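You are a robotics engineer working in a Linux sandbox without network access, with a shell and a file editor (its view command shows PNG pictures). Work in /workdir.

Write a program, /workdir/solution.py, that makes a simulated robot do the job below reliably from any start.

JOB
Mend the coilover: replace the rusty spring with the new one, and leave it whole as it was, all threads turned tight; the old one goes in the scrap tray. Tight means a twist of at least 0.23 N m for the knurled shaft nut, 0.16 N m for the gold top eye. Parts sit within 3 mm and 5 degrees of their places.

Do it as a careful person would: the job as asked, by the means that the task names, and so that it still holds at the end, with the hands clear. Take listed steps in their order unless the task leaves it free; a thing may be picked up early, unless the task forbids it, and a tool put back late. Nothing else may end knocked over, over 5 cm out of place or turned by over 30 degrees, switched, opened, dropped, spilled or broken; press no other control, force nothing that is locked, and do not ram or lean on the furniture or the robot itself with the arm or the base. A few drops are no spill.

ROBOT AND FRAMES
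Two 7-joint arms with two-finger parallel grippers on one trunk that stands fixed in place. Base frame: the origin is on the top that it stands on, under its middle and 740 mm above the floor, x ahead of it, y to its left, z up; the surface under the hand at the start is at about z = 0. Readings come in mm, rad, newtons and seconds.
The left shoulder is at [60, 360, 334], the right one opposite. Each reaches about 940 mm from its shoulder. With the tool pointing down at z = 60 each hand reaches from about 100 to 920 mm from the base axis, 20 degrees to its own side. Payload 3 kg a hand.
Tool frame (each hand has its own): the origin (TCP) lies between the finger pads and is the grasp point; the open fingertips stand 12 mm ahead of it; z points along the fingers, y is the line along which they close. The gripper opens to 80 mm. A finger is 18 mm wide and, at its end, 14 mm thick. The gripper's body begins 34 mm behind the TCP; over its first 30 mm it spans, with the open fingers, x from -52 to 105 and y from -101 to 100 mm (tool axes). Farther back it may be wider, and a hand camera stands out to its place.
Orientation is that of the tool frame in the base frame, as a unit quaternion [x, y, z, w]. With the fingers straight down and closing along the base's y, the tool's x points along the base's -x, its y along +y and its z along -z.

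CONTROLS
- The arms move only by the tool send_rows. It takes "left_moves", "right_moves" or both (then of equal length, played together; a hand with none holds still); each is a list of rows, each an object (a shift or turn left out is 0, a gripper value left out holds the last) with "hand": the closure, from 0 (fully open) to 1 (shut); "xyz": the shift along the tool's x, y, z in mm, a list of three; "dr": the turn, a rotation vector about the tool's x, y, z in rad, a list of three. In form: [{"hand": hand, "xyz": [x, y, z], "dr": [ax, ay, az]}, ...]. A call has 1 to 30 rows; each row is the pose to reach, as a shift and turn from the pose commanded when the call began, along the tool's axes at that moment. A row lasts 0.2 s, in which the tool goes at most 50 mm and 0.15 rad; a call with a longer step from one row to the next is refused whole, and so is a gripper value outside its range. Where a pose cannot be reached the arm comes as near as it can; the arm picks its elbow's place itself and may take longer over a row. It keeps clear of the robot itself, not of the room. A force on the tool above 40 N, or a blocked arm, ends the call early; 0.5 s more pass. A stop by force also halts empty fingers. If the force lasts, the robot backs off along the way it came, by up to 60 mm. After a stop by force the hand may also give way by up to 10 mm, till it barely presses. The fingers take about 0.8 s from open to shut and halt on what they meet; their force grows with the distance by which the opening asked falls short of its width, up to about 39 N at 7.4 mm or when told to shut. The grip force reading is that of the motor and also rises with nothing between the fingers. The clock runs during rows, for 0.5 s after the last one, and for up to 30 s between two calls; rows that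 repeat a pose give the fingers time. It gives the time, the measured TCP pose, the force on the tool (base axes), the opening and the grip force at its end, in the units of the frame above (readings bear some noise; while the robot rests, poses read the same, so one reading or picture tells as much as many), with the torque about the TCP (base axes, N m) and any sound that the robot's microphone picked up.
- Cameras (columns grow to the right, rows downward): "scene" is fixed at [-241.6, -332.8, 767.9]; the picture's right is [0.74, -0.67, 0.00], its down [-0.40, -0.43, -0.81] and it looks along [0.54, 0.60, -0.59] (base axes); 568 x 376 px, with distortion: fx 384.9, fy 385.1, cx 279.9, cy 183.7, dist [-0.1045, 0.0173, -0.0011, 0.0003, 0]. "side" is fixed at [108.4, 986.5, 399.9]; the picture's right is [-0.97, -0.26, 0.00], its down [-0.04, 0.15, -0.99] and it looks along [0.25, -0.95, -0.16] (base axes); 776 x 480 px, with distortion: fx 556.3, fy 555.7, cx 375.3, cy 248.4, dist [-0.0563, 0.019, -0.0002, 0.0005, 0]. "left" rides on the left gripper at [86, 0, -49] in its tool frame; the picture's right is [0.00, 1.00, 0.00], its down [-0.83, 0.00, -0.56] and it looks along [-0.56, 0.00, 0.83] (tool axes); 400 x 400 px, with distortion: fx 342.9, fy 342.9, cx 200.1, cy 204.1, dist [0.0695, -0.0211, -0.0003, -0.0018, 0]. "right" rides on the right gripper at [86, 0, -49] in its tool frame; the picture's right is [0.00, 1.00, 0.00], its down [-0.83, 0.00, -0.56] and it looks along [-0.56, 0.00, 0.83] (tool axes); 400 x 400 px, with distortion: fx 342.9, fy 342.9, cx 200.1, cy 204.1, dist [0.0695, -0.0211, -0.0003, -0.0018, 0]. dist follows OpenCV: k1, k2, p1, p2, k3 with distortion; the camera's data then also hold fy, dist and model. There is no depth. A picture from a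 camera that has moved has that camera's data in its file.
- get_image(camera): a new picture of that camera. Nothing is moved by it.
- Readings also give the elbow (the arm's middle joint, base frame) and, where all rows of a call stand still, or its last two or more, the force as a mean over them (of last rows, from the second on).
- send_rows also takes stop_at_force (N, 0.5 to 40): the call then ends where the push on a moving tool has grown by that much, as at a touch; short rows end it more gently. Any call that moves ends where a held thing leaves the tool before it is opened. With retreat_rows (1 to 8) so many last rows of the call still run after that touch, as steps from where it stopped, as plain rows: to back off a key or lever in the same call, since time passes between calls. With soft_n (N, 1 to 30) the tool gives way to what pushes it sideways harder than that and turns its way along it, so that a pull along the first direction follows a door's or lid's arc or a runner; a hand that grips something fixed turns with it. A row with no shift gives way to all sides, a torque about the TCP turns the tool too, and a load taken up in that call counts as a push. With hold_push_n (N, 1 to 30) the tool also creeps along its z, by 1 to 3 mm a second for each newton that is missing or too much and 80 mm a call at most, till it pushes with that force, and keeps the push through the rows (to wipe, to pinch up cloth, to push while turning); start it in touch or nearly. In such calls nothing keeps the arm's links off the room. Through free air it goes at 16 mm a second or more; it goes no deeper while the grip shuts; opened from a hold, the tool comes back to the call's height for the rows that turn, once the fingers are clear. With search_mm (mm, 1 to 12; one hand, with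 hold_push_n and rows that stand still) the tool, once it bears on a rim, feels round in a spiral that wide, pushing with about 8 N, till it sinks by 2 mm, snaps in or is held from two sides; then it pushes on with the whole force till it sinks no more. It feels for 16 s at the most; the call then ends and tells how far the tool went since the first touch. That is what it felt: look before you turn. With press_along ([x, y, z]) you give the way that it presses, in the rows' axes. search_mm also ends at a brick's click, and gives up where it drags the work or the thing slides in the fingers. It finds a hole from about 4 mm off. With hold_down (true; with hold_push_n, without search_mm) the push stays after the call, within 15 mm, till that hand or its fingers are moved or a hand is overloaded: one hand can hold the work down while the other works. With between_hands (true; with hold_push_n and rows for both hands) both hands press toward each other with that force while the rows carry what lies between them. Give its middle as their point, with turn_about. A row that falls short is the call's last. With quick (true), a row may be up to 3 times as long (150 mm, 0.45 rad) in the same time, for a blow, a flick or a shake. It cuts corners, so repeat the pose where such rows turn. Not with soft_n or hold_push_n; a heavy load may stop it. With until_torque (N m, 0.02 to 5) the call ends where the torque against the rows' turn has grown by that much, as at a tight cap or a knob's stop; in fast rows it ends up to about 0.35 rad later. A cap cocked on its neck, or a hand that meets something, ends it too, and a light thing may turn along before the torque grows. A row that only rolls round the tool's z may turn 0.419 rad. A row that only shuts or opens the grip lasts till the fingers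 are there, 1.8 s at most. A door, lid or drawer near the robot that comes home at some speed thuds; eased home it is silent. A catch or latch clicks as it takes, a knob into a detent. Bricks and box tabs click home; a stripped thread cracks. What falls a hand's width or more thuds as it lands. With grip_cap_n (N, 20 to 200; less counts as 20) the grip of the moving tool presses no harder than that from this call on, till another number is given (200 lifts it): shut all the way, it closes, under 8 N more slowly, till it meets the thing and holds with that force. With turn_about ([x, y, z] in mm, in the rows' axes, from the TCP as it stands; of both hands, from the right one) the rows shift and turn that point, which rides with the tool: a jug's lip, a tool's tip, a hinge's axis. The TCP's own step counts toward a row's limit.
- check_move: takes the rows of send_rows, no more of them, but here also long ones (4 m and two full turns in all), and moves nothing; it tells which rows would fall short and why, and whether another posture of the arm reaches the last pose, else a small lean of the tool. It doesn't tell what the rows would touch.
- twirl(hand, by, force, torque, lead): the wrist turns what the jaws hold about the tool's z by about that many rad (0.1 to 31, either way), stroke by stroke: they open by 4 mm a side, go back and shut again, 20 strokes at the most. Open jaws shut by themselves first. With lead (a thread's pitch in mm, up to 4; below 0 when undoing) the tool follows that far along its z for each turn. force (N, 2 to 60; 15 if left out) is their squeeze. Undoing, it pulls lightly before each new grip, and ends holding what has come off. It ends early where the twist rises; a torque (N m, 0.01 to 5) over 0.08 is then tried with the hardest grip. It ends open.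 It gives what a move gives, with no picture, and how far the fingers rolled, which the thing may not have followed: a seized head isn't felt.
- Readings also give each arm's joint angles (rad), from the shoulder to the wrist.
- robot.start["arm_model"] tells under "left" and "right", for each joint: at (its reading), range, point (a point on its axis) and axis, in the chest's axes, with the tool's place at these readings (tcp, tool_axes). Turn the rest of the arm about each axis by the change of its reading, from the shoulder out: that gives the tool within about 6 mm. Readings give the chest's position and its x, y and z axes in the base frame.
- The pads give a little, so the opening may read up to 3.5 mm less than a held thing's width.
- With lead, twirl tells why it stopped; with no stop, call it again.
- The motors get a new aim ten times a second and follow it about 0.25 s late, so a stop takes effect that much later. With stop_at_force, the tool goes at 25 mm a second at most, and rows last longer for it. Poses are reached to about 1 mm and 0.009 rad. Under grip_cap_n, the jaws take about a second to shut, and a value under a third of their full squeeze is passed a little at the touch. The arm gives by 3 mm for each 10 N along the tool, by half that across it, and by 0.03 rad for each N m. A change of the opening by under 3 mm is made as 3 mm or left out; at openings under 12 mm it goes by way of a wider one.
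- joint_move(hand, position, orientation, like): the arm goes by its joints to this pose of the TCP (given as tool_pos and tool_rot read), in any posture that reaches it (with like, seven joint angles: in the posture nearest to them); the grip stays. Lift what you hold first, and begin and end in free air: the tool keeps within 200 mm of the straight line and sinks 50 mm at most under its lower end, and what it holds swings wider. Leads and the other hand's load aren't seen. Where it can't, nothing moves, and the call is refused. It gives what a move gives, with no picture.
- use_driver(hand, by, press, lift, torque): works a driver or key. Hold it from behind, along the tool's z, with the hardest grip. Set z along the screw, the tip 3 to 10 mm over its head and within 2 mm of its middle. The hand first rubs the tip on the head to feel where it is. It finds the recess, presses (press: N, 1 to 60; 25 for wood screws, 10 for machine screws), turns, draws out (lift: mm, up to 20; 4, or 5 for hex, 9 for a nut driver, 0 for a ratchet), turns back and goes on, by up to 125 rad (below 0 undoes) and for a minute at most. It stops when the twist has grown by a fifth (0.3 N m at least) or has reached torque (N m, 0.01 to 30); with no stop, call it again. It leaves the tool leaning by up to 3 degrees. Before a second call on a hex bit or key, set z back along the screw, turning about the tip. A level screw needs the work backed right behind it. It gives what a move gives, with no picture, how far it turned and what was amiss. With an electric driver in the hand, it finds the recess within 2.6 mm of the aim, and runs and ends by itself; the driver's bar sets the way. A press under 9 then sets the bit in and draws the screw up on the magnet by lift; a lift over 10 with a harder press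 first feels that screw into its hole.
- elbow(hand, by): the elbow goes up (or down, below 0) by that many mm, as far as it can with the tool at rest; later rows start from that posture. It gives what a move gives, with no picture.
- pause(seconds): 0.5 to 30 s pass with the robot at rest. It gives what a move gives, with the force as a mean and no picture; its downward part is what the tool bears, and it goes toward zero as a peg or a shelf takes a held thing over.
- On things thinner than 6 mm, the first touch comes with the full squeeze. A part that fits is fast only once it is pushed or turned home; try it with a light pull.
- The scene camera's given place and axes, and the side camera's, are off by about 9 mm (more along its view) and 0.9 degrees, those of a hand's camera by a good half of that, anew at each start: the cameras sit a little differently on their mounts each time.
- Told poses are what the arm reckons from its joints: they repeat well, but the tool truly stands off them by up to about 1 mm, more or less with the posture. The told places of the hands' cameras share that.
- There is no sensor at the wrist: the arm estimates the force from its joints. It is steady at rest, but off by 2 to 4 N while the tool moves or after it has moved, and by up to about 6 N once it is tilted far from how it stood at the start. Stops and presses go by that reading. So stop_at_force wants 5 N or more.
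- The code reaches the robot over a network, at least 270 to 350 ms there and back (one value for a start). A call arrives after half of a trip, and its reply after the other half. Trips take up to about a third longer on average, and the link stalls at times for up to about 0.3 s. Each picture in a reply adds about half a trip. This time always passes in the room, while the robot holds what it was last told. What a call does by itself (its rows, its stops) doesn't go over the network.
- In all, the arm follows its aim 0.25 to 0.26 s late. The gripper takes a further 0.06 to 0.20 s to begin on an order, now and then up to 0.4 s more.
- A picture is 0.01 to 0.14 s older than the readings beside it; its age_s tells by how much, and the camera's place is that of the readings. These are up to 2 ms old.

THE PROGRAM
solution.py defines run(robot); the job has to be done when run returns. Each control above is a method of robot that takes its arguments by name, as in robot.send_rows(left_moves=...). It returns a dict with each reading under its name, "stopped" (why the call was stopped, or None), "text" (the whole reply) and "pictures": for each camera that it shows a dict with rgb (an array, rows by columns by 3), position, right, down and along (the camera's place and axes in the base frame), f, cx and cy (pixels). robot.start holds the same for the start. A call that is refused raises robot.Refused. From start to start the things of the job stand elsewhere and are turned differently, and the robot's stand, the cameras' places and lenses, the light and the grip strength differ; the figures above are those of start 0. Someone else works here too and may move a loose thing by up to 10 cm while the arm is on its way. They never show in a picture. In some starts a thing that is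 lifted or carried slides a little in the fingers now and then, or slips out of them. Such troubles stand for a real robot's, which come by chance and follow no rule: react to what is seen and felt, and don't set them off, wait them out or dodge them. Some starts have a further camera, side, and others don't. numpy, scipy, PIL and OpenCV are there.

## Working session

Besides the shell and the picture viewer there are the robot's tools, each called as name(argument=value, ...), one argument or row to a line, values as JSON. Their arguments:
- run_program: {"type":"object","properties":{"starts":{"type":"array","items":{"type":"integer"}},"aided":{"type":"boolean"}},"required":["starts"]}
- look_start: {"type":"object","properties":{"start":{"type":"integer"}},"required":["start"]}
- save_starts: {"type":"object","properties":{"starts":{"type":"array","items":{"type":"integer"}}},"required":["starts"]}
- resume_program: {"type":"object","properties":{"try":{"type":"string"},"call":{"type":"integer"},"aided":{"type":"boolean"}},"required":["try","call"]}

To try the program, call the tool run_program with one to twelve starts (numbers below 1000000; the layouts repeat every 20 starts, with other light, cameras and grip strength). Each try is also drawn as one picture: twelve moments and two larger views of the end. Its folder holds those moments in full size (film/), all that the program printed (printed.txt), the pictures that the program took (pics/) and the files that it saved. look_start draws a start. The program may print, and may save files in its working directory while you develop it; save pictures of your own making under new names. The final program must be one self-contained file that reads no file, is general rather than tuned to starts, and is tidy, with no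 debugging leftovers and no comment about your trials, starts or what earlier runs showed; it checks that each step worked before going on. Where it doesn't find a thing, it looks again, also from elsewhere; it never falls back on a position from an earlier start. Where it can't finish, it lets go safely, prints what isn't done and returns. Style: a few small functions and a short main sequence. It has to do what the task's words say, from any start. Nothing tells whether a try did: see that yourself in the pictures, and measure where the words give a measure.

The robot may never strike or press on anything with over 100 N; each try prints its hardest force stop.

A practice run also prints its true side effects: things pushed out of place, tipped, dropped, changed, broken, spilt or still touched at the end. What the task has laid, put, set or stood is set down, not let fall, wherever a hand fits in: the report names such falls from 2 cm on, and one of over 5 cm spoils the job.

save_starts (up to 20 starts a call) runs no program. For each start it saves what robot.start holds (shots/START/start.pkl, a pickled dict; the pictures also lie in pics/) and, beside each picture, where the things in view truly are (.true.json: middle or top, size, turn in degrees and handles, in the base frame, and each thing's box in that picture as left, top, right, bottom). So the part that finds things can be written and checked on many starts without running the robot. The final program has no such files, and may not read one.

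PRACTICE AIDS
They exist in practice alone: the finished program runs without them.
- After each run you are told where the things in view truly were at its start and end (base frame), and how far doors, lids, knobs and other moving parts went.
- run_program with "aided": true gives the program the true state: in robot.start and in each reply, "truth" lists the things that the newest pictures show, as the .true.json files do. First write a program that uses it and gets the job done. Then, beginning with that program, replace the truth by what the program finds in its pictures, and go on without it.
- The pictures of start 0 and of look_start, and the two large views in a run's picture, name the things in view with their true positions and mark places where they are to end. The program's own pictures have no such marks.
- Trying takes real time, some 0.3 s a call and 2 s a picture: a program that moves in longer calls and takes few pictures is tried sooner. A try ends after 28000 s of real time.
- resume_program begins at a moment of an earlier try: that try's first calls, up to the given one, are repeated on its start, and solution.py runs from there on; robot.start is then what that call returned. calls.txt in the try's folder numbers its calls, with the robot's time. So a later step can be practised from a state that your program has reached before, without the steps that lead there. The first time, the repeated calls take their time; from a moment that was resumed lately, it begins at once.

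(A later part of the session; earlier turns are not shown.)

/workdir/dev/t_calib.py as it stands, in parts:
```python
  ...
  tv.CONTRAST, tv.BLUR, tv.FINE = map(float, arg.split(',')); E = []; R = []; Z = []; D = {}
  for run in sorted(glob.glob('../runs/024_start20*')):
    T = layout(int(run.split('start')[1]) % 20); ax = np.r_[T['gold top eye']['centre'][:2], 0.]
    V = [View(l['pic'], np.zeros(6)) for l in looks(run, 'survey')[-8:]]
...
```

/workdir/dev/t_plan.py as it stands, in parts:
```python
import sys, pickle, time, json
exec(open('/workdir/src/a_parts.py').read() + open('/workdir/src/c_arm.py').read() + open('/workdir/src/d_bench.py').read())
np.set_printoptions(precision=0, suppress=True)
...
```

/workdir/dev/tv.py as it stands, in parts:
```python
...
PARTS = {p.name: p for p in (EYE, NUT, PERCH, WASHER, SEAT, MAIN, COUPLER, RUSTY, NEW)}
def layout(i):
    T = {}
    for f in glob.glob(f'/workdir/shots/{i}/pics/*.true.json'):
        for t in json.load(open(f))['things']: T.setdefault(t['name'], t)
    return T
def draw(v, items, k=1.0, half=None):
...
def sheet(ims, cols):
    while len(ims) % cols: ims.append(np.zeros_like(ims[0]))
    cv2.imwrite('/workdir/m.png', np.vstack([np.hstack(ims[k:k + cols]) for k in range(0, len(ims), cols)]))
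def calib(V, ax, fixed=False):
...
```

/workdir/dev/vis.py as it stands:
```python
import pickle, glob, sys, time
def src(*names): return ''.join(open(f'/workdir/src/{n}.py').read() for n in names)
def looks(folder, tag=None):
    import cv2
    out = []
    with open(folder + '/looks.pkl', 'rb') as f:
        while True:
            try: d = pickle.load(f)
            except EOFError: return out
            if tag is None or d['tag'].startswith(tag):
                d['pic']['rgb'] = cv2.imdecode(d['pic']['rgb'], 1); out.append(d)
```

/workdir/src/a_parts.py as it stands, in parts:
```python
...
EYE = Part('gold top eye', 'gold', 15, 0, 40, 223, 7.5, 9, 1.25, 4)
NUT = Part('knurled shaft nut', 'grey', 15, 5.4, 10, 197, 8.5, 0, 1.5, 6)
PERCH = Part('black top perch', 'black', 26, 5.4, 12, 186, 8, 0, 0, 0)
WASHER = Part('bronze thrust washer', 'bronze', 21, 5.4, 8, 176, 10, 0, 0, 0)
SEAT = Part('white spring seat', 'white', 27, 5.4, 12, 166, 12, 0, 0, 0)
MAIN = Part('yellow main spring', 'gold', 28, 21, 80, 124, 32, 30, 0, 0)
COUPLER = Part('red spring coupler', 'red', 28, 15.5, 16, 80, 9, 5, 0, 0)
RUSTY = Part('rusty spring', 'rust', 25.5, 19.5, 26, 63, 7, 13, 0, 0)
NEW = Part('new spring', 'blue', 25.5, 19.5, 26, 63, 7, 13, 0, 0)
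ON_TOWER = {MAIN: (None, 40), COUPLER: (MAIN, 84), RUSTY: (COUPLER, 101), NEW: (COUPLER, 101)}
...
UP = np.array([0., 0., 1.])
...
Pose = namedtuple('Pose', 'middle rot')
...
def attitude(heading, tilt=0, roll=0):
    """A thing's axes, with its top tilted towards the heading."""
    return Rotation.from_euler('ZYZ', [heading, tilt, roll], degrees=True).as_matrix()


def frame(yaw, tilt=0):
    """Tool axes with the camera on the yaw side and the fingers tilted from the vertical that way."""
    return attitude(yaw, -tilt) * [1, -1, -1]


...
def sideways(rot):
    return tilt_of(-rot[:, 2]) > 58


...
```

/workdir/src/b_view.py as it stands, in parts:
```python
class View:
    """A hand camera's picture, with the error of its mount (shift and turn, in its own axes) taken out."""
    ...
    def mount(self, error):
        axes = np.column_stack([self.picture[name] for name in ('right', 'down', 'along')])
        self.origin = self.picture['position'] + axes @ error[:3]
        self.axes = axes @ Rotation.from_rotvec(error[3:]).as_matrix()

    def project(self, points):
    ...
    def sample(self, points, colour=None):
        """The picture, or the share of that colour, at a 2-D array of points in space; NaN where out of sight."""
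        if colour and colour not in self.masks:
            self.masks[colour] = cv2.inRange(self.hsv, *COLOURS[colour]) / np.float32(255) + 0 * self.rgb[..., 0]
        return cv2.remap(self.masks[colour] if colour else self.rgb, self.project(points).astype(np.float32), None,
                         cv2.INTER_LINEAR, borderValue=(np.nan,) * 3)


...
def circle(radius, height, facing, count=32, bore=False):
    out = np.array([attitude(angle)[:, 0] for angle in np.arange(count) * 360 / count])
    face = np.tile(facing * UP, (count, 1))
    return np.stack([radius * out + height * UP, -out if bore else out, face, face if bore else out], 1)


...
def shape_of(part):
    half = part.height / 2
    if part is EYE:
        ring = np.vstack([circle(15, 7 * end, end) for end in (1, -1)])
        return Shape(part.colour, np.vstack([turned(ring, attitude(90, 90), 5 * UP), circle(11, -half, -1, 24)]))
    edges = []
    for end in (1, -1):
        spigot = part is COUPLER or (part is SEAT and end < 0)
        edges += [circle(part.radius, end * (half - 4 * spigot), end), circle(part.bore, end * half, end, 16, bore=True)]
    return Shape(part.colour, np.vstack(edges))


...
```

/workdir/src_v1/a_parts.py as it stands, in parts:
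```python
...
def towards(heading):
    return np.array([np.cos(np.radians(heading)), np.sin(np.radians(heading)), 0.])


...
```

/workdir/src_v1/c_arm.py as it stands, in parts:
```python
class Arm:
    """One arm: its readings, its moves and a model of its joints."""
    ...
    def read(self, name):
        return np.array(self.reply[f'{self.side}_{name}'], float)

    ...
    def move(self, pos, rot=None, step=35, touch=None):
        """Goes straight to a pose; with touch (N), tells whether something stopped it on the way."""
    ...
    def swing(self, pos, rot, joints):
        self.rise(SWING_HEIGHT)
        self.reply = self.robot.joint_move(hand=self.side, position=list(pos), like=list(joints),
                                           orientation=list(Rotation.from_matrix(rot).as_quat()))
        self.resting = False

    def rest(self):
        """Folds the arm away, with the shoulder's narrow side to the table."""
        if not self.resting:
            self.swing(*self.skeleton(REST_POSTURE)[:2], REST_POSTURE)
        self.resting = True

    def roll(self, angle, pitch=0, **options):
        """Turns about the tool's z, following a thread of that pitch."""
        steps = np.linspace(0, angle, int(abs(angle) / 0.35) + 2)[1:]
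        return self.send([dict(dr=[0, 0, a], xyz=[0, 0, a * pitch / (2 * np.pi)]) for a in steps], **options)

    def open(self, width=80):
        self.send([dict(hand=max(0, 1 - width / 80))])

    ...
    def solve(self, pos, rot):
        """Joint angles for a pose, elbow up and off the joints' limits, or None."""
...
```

View /workdir/start0/pics/000_scene.png

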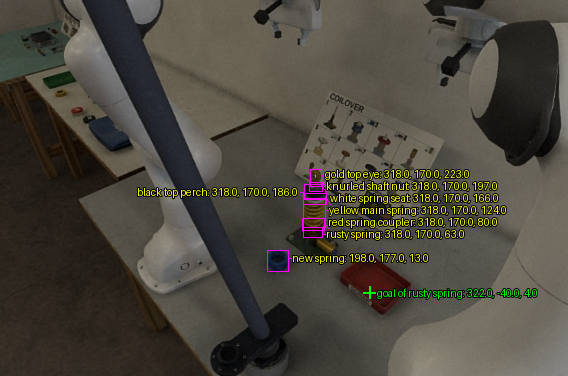

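```bash
cd /workdir/dev && cat > t_over.py <<'E'
from tv import *
run = sys.argv[1]
T = layout(int(run.split('start')[1]) % 20); ax = np.r_[T['gold top eye']['centre'][:2], 0.]
V = [View(l['pic'], np.zeros(6)) for l in looks(run, 'survey')[-8:]]
x, res = calib(V, ax, True); print(x)
Ls = looks(run, 'look'); ims = []; done = set()
for a in Ls[::2]:
    n = a['tag'][5:]; t = a['truth'].get(n)
    if not t or t['tilt'] > 2 or (n, t['centre'][2], sideways(a['rot'])) in done: continue
    done.add((n, t['centre'][2], sideways(a['rot'])))
    im = draw(View(a['pic'], x[:6]), [(shape_of(PARTS[n]), Pose(np.array(t['centre']), attitude(t['yaw'])))], 1.5, 150)
    cv2.putText(im, n[:14] + ' %d' % t['centre'][2], (3, 12), 0, 0.42, (0, 255, 0), 1); ims.append(im)
sheet(ims[:24], 6)
E
python3 t_over.py ../runs/024_start201
```

```text
[  0.7   1.  -10.7   0.    0.   -0.  268.1  69.6]
```

View /workdir/m.png

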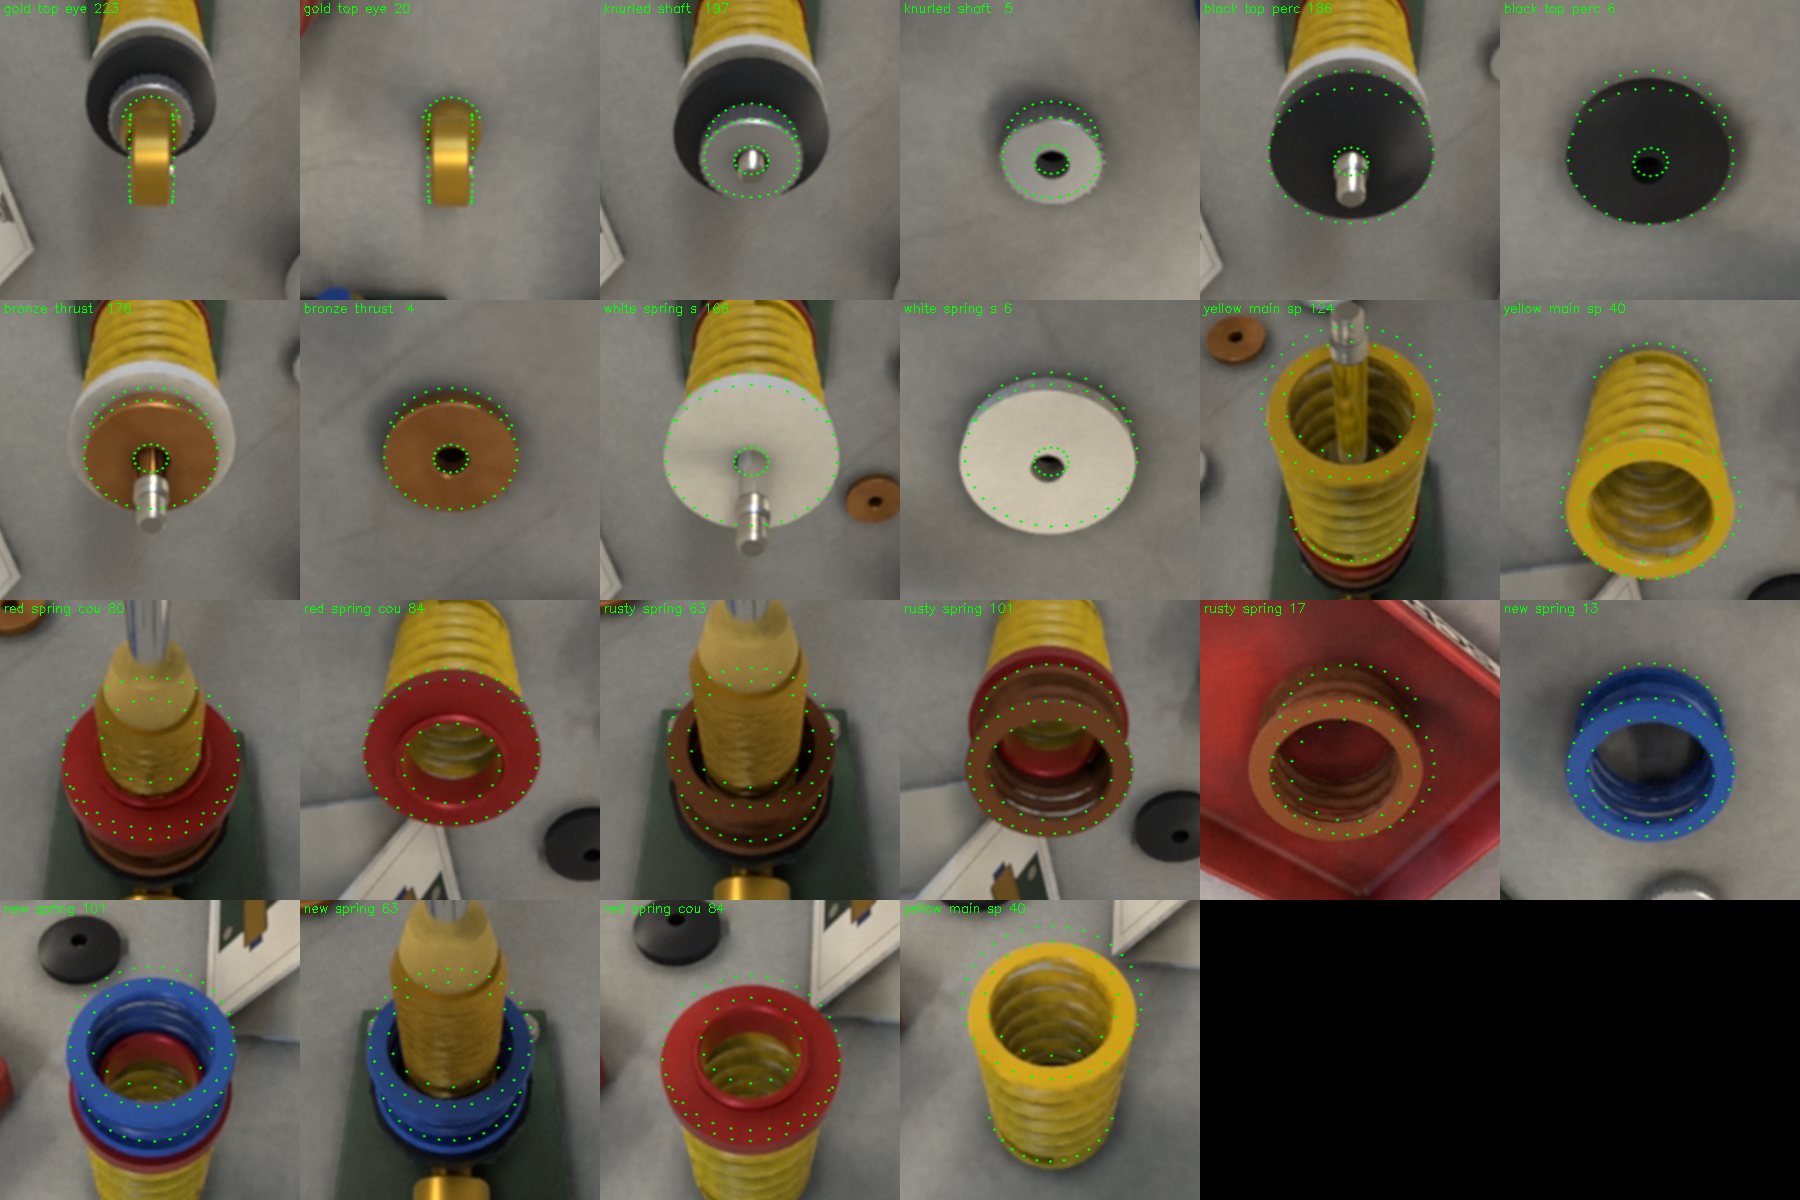

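```bash
cd /workdir/dev && cat > t_bundle.py <<'E'
from tv import *
from scipy.ndimage import map_coordinates
# rims: name -> list of [radius, height over middle, bore?]
RIM = {'knurled shaft nut': [[15, 5], [5.4, 5]], 'bronze thrust washer': [[21, 4], [5.4, 4]], 'white spring seat': [[27, 6], [5.4, 6]],
       'yellow main spring': [[26.5, 40], [20, 40]], 'red spring coupler': [[28, 4]], 'rusty spring': [[25.5, 13], [19.5, 13]], 'new spring': [[25.5, 13], [19.5, 13]]}
ang = np.radians(np.arange(0, 360, 7.5)); OUT = np.c_[np.cos(ang), np.sin(ang), 0 * ang]
def edges(v, c, r, h, span):
    P = c + r * OUT + h * UP; q = v.project(P); t = np.roll(q, -1, 0) - np.roll(q, 1, 0); n = np.c_[t[:, 1], -t[:, 0]]; n /= np.linalg.norm(n, axis=1)[:, None]
    s = np.arange(-span, span + .01, .25); pts = q[:, None] + s[None, :, None] * n[:, None]
    f = lambda p: np.stack([map_coordinates(np.nan_to_num(v.rgb[..., k], nan=1), [p[..., 1], p[..., 0]], order=1) for k in range(3)], -1)
    g = np.linalg.norm(f(pts + n[:, None]) - f(pts - n[:, None]), axis=2); k = g.argmax(1); ok = (k > 0) & (k < len(s) - 1) & (g.max(1) > 0.12)
    return q + s[k][:, None] * n, n, ok
data = {}
for run in sorted(glob.glob('../runs/024_start20*'))[:8]:
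    T = layout(int(run.split('start')[1]) % 20); ax = np.r_[T['gold top eye']['centre'][:2], 0.]
    x, res = calib([View(l['pic'], np.zeros(6)) for l in looks(run, 'survey')[-8:]], ax, True)
    L = []; done = {}
    for a in looks(run, 'look'):
        n = a['tag'][5:]; t = a['truth'].get(n)
        if n not in RIM or not t or t['tilt'] > 1.5 or a['side'] != 'right': continue
        key = (n, tuple(t['centre']), sideways(a['rot'])); done[key] = done.get(key, 0) + 1
        if done[key] > 2: continue
        v = View(a['pic'], x[:6]); v.hsv = None; L.append((n, np.array(t['centre'], float), v, a['rot'], a['pos']))
    data[run] = [x[:6], L]
keys = [(n, k) for n in RIM for k in range(len(RIM[n]))]
for it, span in enumerate((10, 7, 5, 4, 4)):
    obs = []
    for j, (run, (x, L)) in enumerate(data.items()):
        for n, c, v, rot, pos in L:
            v.mount(x)
            for k, (r, h) in enumerate(RIM[n]): obs.append((j, keys.index((n, k)), c, v, rot, *edges(v, c, r, h, span)))
    def res(g, each=False):
        X = g[:6 * len(data)].reshape(-1, 6); R = g[6 * len(data):]; out = []
        for j, k, c, v, rot, q, nn, ok in obs:
            v.mount(X[j]); n, kk = keys[k]; out.append((((v.project(c + R[k] * OUT + RIM[n][kk][1] * UP) - q) * nn).sum(1))[ok])
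        return out if each else np.concatenate(out)
    from scipy.sparse import lil_matrix
    g0 = np.r_[np.ravel([d[0] for d in data.values()]), [RIM[n][k][0] for n, k in keys]]
    S = lil_matrix((len(res(g0)), len(g0)), dtype=int); i = 0
    for o, e in zip(obs, res(g0, True)): S[i:i + len(e), 6 * o[0]:6 * o[0] + 6] = 1; S[i:i + len(e), 6 * len(data) + o[1]] = 1; i += len(e)
    r = least_squares(res, g0, loss='soft_l1', f_scale=1, jac_sparsity=S, x_scale=np.r_[[1, 1, 1, .01, .01, .01] * len(data), np.ones(len(keys))], max_nfev=15)
    for j, d in enumerate(data.values()): d[0] = r.x[6 * j:6 * j + 6]
    for (n, k), val in zip(keys, r.x[6 * len(data):]): RIM[n][k][0] = val
    print(it, 'median px', np.median(abs(r.fun)).round(2))
for run, d in data.items(): print(run[-3:], d[0][:3], np.degrees(d[0][3:]).round(2))
for n in RIM: print(n, np.array(RIM[n]).ravel())
pickle.dump({k: d[0] for k, d in data.items()}, open('cams.pkl', 'wb'))
# per-look residual shift
D = {}
for run, (x, L) in data.items():
    for n, c, v, rot, pos in L:
        v.mount(x); ob = [edges(v, c, r, h, 6) for r, h in RIM[n]]; xx = np.cross(rot[:, 1], -UP); xx /= np.linalg.norm(xx)
        f = lambda d: np.concatenate([((v.project(c + d[0] * xx + d[1] * rot[:, 1] + r * OUT + h * UP) - q) * nn).sum(1)[ok] for (r, h), (q, nn, ok) in zip(RIM[n], ob)] + [d * 1e-3])
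        D.setdefault((n[:9], int(c[2]), bool(sideways(rot))), []).append(least_squares(f, [0, 0], loss='soft_l1').x)
for k, d in sorted(D.items()):
    if len(d) > 3: print(k, len(d), np.mean(d, 0), np.std(d, 0))
E
time python3 t_bundle.py
```

```text
0 median px 2.11
1 median px 1.7
2 median px 1.39
3 median px 1.15
4 median px 1.02
200 [ 1.4 -0.6 -1.3] [ 0.4 -1.1  1.2]
201 [ 1.7  0.6 -3.8] [ 0.3 -0.3  0.3]
202 [-1.6 -2.   3.1] [ 0.1  0.6 -1.2]
203 [ 2.2  0.8 -7.1] [0.2 0.6 0.3]
204 [0.4 0.7 9.6] [-0.2 -0.2  1.3]
205 [-0.7 -0.4 -0.9] [0.1 0.1 0.8]
206 [1.5 1.9 7.2] [0.1 0.1 0. ]
207 [ 4.2 -1.  -3. ] [ 0.1 -1.   2.8]
knurled shaft nut [15.5  5.   4.5  5. ]
bronze thrust washer [20.6  4.   5.5  4. ]
white spring seat [26.8  6.   5.3  6. ]
yellow main spring [24.6 40.  19.3 40. ]
red spring coupler [27.6  4. ]
rusty spring [25.5 13.  18.6 13. ]
new spring [25.4 13.  18.7 13. ]
('bronze th', 4, False) 18 [-0.1 -0. ] [1.  0.7]
('bronze th', 158, False) 4 [ 0.2 -0.2] [0.4 0.2]
('bronze th', 168, False) 6 [-0.1 -0.3] [0.4 0.4]
('bronze th', 176, False) 18 [0.5 0. ] [0.3 0.3]
('knurled s', 5, False) 22 [-0.3  0.2] [0.6 0.6]
('knurled s', 197, False) 16 [ 0.1 -0.1] [0.4 0.3]
('new sprin', 13, False) 14 [0.5 0.5] [0.5 0.7]
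('new sprin', 63, True) 12 [-0.8  0.1] [0.6 0.5]
('new sprin', 101, True) 16 [-1.   0.1] [1.  0.7]
('red sprin', 62, True) 4 [-1.8 -0. ] [0.3 0.3]
('red sprin', 80, True) 18 [-1.5  0.3] [0.7 0.6]
('red sprin', 84, False) 16 [ 0.6 -0. ] [0.5 0.4]
('red sprin', 84, True) 16 [-1.2 -0.2] [1.1 0.6]
('rusty spr', 17, False) 14 [ 0.3 -0.4] [1.1 0.4]
('rusty spr', 63, True) 16 [-0.5  0.1] [0.8 0.3]
('rusty spr', 101, False) 16 [ 0.7 -0. ] [0.4 0.3]
('white spr', 6, False) 16 [-0.5 -0.4] [0.8 0.5]
('white spr', 148, False) 4 [0.5 0.3] [0.2 0.1]
('white spr', 166, False) 22 [ 0.2 -0.1] [0.4 0.3]
('yellow ma', 40, False) 18 [-0.3  0.1] [0.7 0.4]
('yellow ma', 40, True) 22 [-0.8  0.1] [0.9 0.8]
('yellow ma', 106, True) 24 [-1.  -0.2] [0.5 0.4]
('yellow ma', 124, True) 28 [-0.6  0.3] [0.8 0.7]
real	0m49.786s
user	0m51.309s
sys	0m1.865s
```

```bash
cd /workdir/dev && cat > t_rh.py <<'E'
from tv import *
cams = pickle.load(open('cams.pkl', 'rb'))
ang = np.radians(np.arange(0, 360, 7.5)); OUT = np.c_[np.cos(ang), np.sin(ang), 0 * ang]
acc = {}
def add(key, v, c, part):
    R = np.arange(part.radius - 12, part.radius + 4, .25); H = np.arange(part.height / 2 + 5, part.height / 2 - 20, -.25)
    P = c + R[None, :, None, None] * OUT + H[:, None, None, None] * UP; P = P.reshape(-1, len(OUT), 3)
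    g = np.linalg.norm(v.sample(P + .5 * OUT) - v.sample(P - .5 * OUT), axis=2)
    acc.setdefault(key, []).append(np.nanmean(np.tanh(3 * g), 1).reshape(len(H), len(R))); return R, H
RH = {}
for run, x in cams.items():
    T = layout(int(run.split('start')[1]) % 20); ax = np.r_[T['gold top eye']['centre'][:2], 0.]
    for l in looks(run, 'survey')[-8:]: RH['survey'] = add('survey', View(l['pic'], x), ax + 186 * UP, PERCH)
    cnt = {}
    for a in looks(run, 'look'):
        n = a['tag'][5:]; t = a['truth'].get(n)
        if not t or t['tilt'] > 1.5 or a['side'] != 'right' or n == EYE.name: continue
        k = (n, t['centre'][2], sideways(a['rot'])); cnt[k] = cnt.get(k, 0) + 1
        if cnt[k] < 3: RH[n] = add(n, View(a['pic'], x), np.array(t['centre']), PARTS[n])
ims = []
for k, A in acc.items():
    A = np.nanmean(A, 0); R, H = RH[k]; i, j = np.unravel_index(A.argmax(), A.shape); print(k, 'r', R[j], 'h', H[i], A.max().round(2))
    im = cv2.applyColorMap(cv2.resize(((A - A.min()) / np.ptp(A) * 255).astype(np.uint8), None, fx=4, fy=4), cv2.COLORMAP_JET)
    cv2.drawMarker(im, (48 * 4, 20 * 4), (255, 255, 255)); cv2.putText(im, k[:16], (3, 12), 0, 0.45, (255, 255, 255), 1); ims.append(im)
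sheet(ims, 5)
E
time python3 t_rh.py
```

```text
survey r 26.5 h -1.0 0.47
knurled shaft nut r 3.0 h 2.25 0.69
black top perch r 26.25 h 0.75 0.57
bronze thrust washer r 20.75 h 3.5 0.52
white spring seat r 26.5 h 6.5 0.68
yellow main spring r 18.75 h 38.0 0.58
red spring coupler r 28.25 h 1.75 0.51
rusty spring r 25.75 h 12.0 0.39
new spring r 18.75 h 11.75 0.51
real	0m31.874s
user	0m27.594s
sys	0m5.568s
```

View /workdir/m.png

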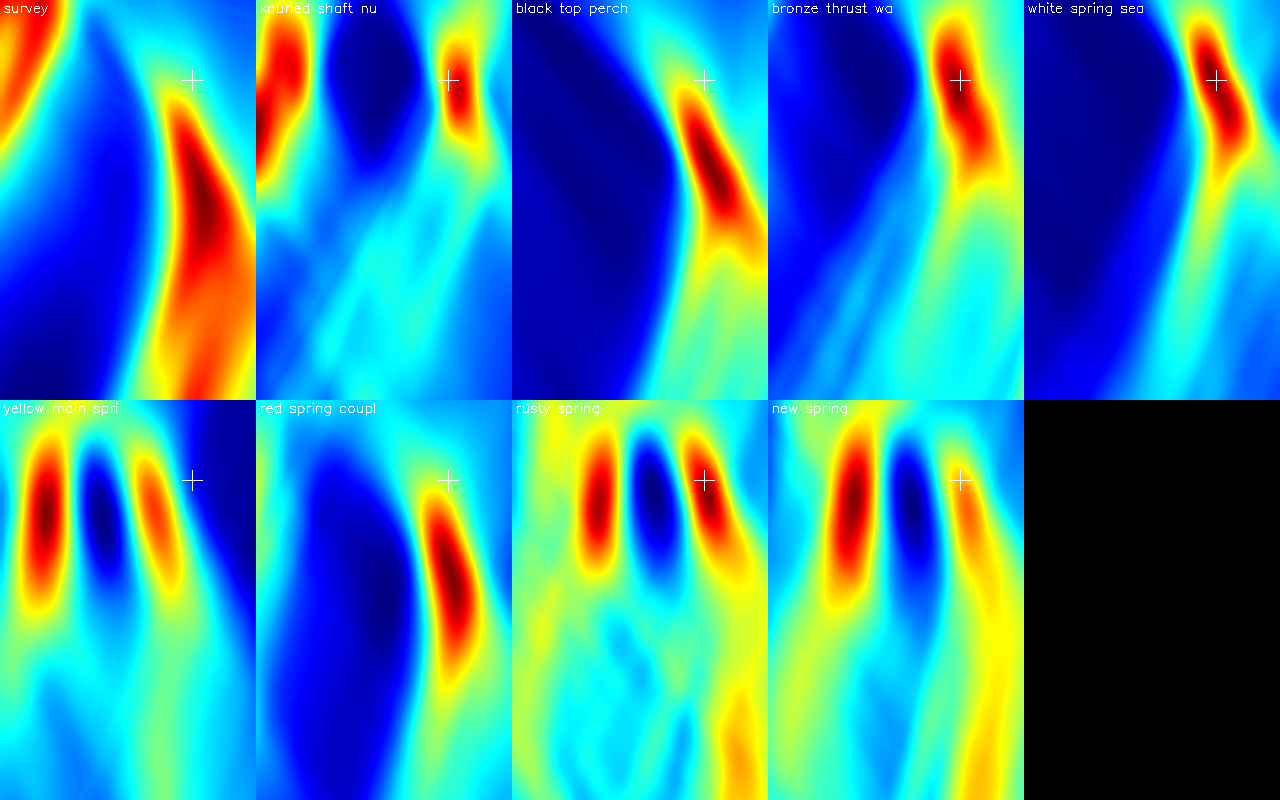

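```bash
cd /workdir && cat > dev/x2.py <<'E'

def run(robot):
    R, L = Arm(robot, 'right'), Arm(robot, 'left'); L.rest()
    ax = np.array([318., 170, 0])
    for z in (186, 90):
        for yaw in (225, 240, 210, 255, 270):
            rot = frame(yaw, -56); pos = ax + z * UP + 150 * towards(yaw) - rot @ [86, 0, -49]
            if R.solve(pos, rot) is not None: break
        print(yaw, pos)
        if z == 186: R.swing(np.r_[pos[:2], 360], rot, R.solve(np.r_[pos[:2], 360], rot))
        R.move(pos, rot); robot.get_image(camera='right')
E
cat src_v1/a_parts.py src_v1/b_view.py src_v1/c_arm.py dev/x2.py > solution.py
```

```text
(no output)
```

run_program(
  starts=[0],
)

```text
start 0: the program crashed; ended at 9 s after 3 calls; force stops 0; side effects: none; picture: runs/025_start0/film.png
truly, at the start (base frame, mm): new spring middle [198.0, 177.0, 13.0], turned 117.0 degrees; red spring coupler middle [318.0, 170.0, 80.0], turned -90.0 degrees; yellow main spring middle [318.0, 170.0, 124.0], turned -90.0 degrees; white spring seat middle [318.0, 170.0, 166.0], turned -90.0 degrees; bronze thrust washer middle [318.0, 170.0, 176.0], turned -90.0 degrees; black top perch middle [318.0, 170.0, 186.0], turned -90.0 degrees; knurled shaft nut middle [318.0, 170.0, 197.0], turned -90.0 degrees; gold top eye middle [318.0, 170.0, 223.0], turned -90.0 degrees; rusty spring middle [318.0, 170.0, 63.0], turned -90.0 degrees; scrap top [322.0, -40.0, 4.0], turned -92.0 degrees
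truly, at the end (base frame, mm): new spring middle [198.0, 177.0, 13.0], turned 117.0 degrees; red spring coupler middle [318.0, 170.0, 80.0], turned -90.0 degrees; yellow main spring middle [318.0, 170.0, 124.0], turned -90.0 degrees; white spring seat middle [318.0, 170.0, 166.0], turned -90.0 degrees; bronze thrust washer middle [318.0, 170.0, 176.0], turned -90.0 degrees; black top perch middle [318.0, 170.0, 186.0], turned -90.0 degrees; knurled shaft nut middle [318.0, 170.0, 197.0], turned -90.0 degrees; gold top eye middle [318.0, 170.0, 223.0], turned -90.0 degrees; rusty spring middle [318.0, 170.0, 63.0], turned -90.0 degrees; scrap top [322.0, -40.0, 4.0], turned -92.0 degrees; scrap tray middle [322.0, -40.0, 14.0], turned -92.0 degrees; leaflet middle [598.0, 228.0, 133.0], turned -93.0 degrees
255 [302.13786867 110.80171996 229.89677897]
Traceback (most recent call last):
  File "solution.py", line 344, in run
    R.move(pos, rot); robot.get_image(camera='right')
    ~~~~~~^^^^^^^^^^
  File "solution.py", line 247, in move
    raise Retry(f'the {self.side} arm fell short')
<run_path>.Retry: the right arm fell short
```

```bash
cd /workdir && cat > dev/x2.py <<'E'

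def run(robot):
    R, L = Arm(robot, 'right'), Arm(robot, 'left'); L.rest()
    ax = np.array([318., 170, 0])
    for z in (186, 110):
        rot = frame(265, -56); pos = ax + z * UP + 150 * towards(265) - rot @ [86, 0, -49]
        try:
            if z == 186: R.swing(np.r_[pos[:2], 300], rot, R.solve(np.r_[pos[:2], 300], rot))
            R.move(pos, rot, step=15)
        except Retry: print(R.pos, pos, R.reply['text'][:600])
        robot.get_image(camera='right')
E
cat src_v1/a_parts.py src_v1/b_view.py src_v1/c_arm.py dev/x2.py > solution.py
```

```text
(no output)
```

run_program(
  starts=[0],
  aided=true,
)

```text
start 0: the program ran to its end; ended at 12 s after 6 calls; force stops 0; side effects: none; picture: runs/026_start0/film.png
truly, at the start (base frame, mm): new spring middle [198.0, 177.0, 13.0], turned 117.0 degrees; red spring coupler middle [318.0, 170.0, 80.0], turned -90.0 degrees; yellow main spring middle [318.0, 170.0, 124.0], turned -90.0 degrees; white spring seat middle [318.0, 170.0, 166.0], turned -90.0 degrees; bronze thrust washer middle [318.0, 170.0, 176.0], turned -90.0 degrees; black top perch middle [318.0, 170.0, 186.0], turned -90.0 degrees; knurled shaft nut middle [318.0, 170.0, 197.0], turned -90.0 degrees; gold top eye middle [318.0, 170.0, 223.0], turned -90.0 degrees; rusty spring middle [318.0, 170.0, 63.0], turned -90.0 degrees; scrap top [322.0, -40.0, 4.0], turned -92.0 degrees
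truly, at the end (base frame, mm): new spring middle [198.0, 177.0, 13.0], turned 117.0 degrees; red spring coupler middle [318.0, 170.0, 80.0], turned -90.0 degrees; yellow main spring middle [318.0, 170.0, 124.0], turned -90.0 degrees; white spring seat middle [318.0, 170.0, 166.0], turned -90.0 degrees; bronze thrust washer middle [318.0, 170.0, 176.0], turned -90.0 degrees; black top perch middle [318.0, 170.0, 186.0], turned -90.0 degrees; knurled shaft nut middle [318.0, 170.0, 197.0], turned -90.0 degrees; gold top eye middle [318.0, 170.0, 223.0], turned -90.0 degrees; rusty spring middle [318.0, 170.0, 63.0], turned -90.0 degrees; scrap top [322.0, -40.0, 4.0], turned -92.0 degrees; scrap tray middle [322.0, -40.0, 14.0], turned -92.0 degrees; leaflet middle [598.0, 228.0, 133.0], turned -93.0 degrees
```

```bash
cd /workdir && python3 -c "
import cv2,glob,numpy as np
fs=sorted(glob.glob('runs/026_start0/pics/*right.png'))[-2:];print(fs)
cv2.imwrite('m.png',np.hstack([cv2.resize(np.clip(cv2.imread(f)*1.4,0,255).astype('uint8'),None,fx=2,fy=2,interpolation=cv2.INTER_CUBIC) for f in fs]))"
```

```text
['runs/026_start0/pics/005_right.png', 'runs/026_start0/pics/007_right.png']
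```

View /workdir/m.png

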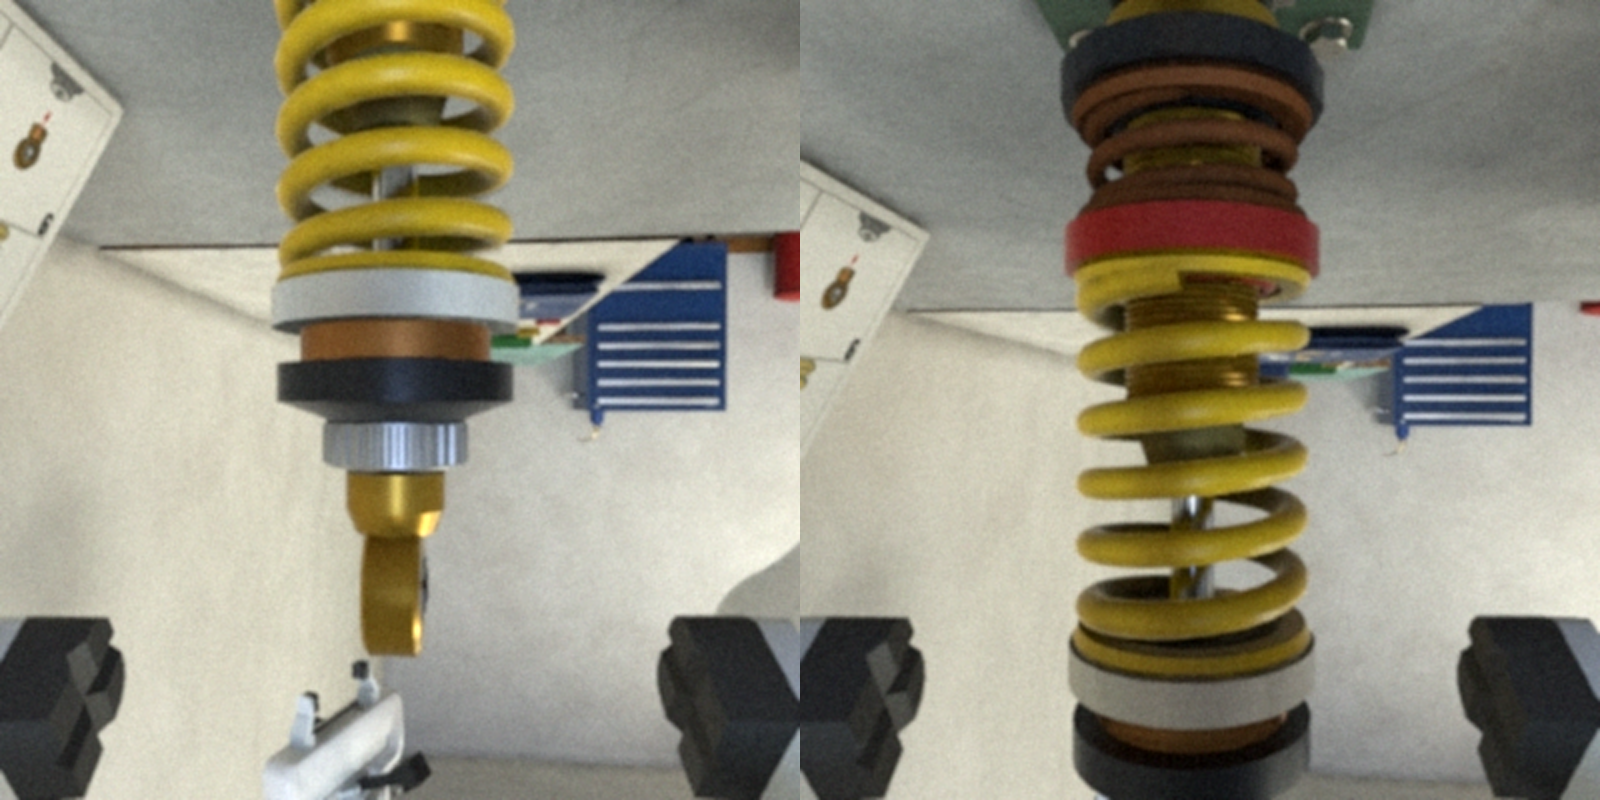

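```bash
cd /workdir
python3 - <<'E'
import re
p='src/a_parts.py'; s=open(p).read()
s=s.replace("'gold', 28, 21, 80","'gold', 25.7, 18.8, 80").replace("'rust', 25.5, 19.5","'rust', 25.7, 18.8").replace("'blue', 25.5, 19.5","'blue', 25.7, 18.8").replace("'grey', 15, 5.4, 10","'grey', 15.4, 4.8, 10")
open(p,'w').write(s)
p='src/b_view.py'; s=open(p).read()
s=s.replace("""        spigot = part is COUPLER or (part is SEAT and end < 0)
        edges += [circle(part.radius, end * (half - 4 * spigot), end)""","""        narrowed = (part, end) in ((COUPLER, 1), (COUPLER, -1), (SEAT, -1), (PERCH, 1))
        edges += [circle(part.radius, end * (half - 4.3 * narrowed), end)""")
open(p,'w').write(s)
E
cd dev && time python3 t_calib.py 2,1.3,0.8
```

```text
2,1.3,0.8 [1.1 0.4] [ 0.2 -1. ] [-0.3 -0.9] [0.6 0. ] [ 1.  -1.3] [ 0.7 -0.5] [ 0.  -1.1] [ 1.9 -0.2] [-0.6 -1.4] [ 0.7 -1.7] rms 0.94 res 0.17 z [ -2.8  -8.    0.2  -9.9   8.3  -3.9   2.6  -4.6 -12.2   0.6]
    ('black top', 6) 9 min [5.7] mean [ 6.1  0.4 -0.4  0.7] sd [1.  0.8 0.7]
    ('black top', 186) 10 min [7.1] mean [ 7.5  0.5 -0.4  0.1] sd [0.8 0.8 0.8]
    ('bronze th', 4) 9 min [5.9] mean [ 6.5  0.7 -0.4 -1.8] sd [1.2 0.7 0.7]
    ('bronze th', 176) 10 min [5.8] mean [ 6.2  1.  -0.4 -1.8] sd [0.9 0.8 0.5]
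    ('gold top ', 20) 9 min [2.] mean [ 2.2  0.4  0.1 -3.7] sd [1.  0.8 2. ]
    ('gold top ', 223) 10 min [1.9] mean [ 2.   0.2 -0.3 -2.8] sd [0.8 0.8 3.2]
    ('knurled s', 5) 10 min [6.] mean [ 6.8  0.8 -0.  -0.3] sd [0.5 1.2 1.6]
    ('knurled s', 197) 10 min [6.6] mean [ 6.9  1.  -0.5  0.7] sd [0.9 0.6 1. ]
    ('new sprin', 13) 8 min [5.9] mean [ 6.9  1.   0.1 -0.7] sd [0.7 0.8 0.6]
    ('new sprin', 63) 6 min [5.1] mean [ 5.3 -1.6 -0.1  2.6] sd [0.7 0.7 0.8]
    ('new sprin', 101) 7 min [6.7] mean [ 7.2 -1.4 -0.1  0.5] sd [0.8 1.  0.3]
    ('red sprin', 80) 10 min [4.4] mean [ 4.8 -1.1  0.2  1.1] sd [1.  0.8 0.5]
    ('red sprin', 84) 9 min [6.7] mean [ 7.1  0.6 -0.4 -0.6] sd [0.7 0.9 0.6]
    ('rusty spr', 17) 9 min [4.1] mean [ 4.7  1.3 -1.5  0.2] sd [1.4 1.6 1.9]
    ('rusty spr', 63) 9 min [3.8] mean [ 4.  -1.7 -0.1  0.7] sd [0.9 0.9 0.5]
    ('rusty spr', 101) 9 min [5.3] mean [ 5.6  1.1 -0.3  1. ] sd [0.9 0.9 1.2]
    ('white spr', 6) 9 min [9.] mean [ 9.4 -0.1 -0.7 -0.8] sd [0.9 0.5 0.5]
    ('white spr', 166) 10 min [6.6] mean [ 7.   1.1 -0.4  1.1] sd [0.8 0.9 0.7]
    ('yellow ma', 40) 9 min [6.6] mean [ 7.6  0.2 -0.4 -1.2] sd [0.8 0.7 0.9]
    ('yellow ma', 124) 10 min [6.6] mean [ 6.9 -1.9  0.1  1.1] sd [0.9 0.8 0.6]
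real	1m17.875s
user	1m16.436s
sys	0m0.911s
```

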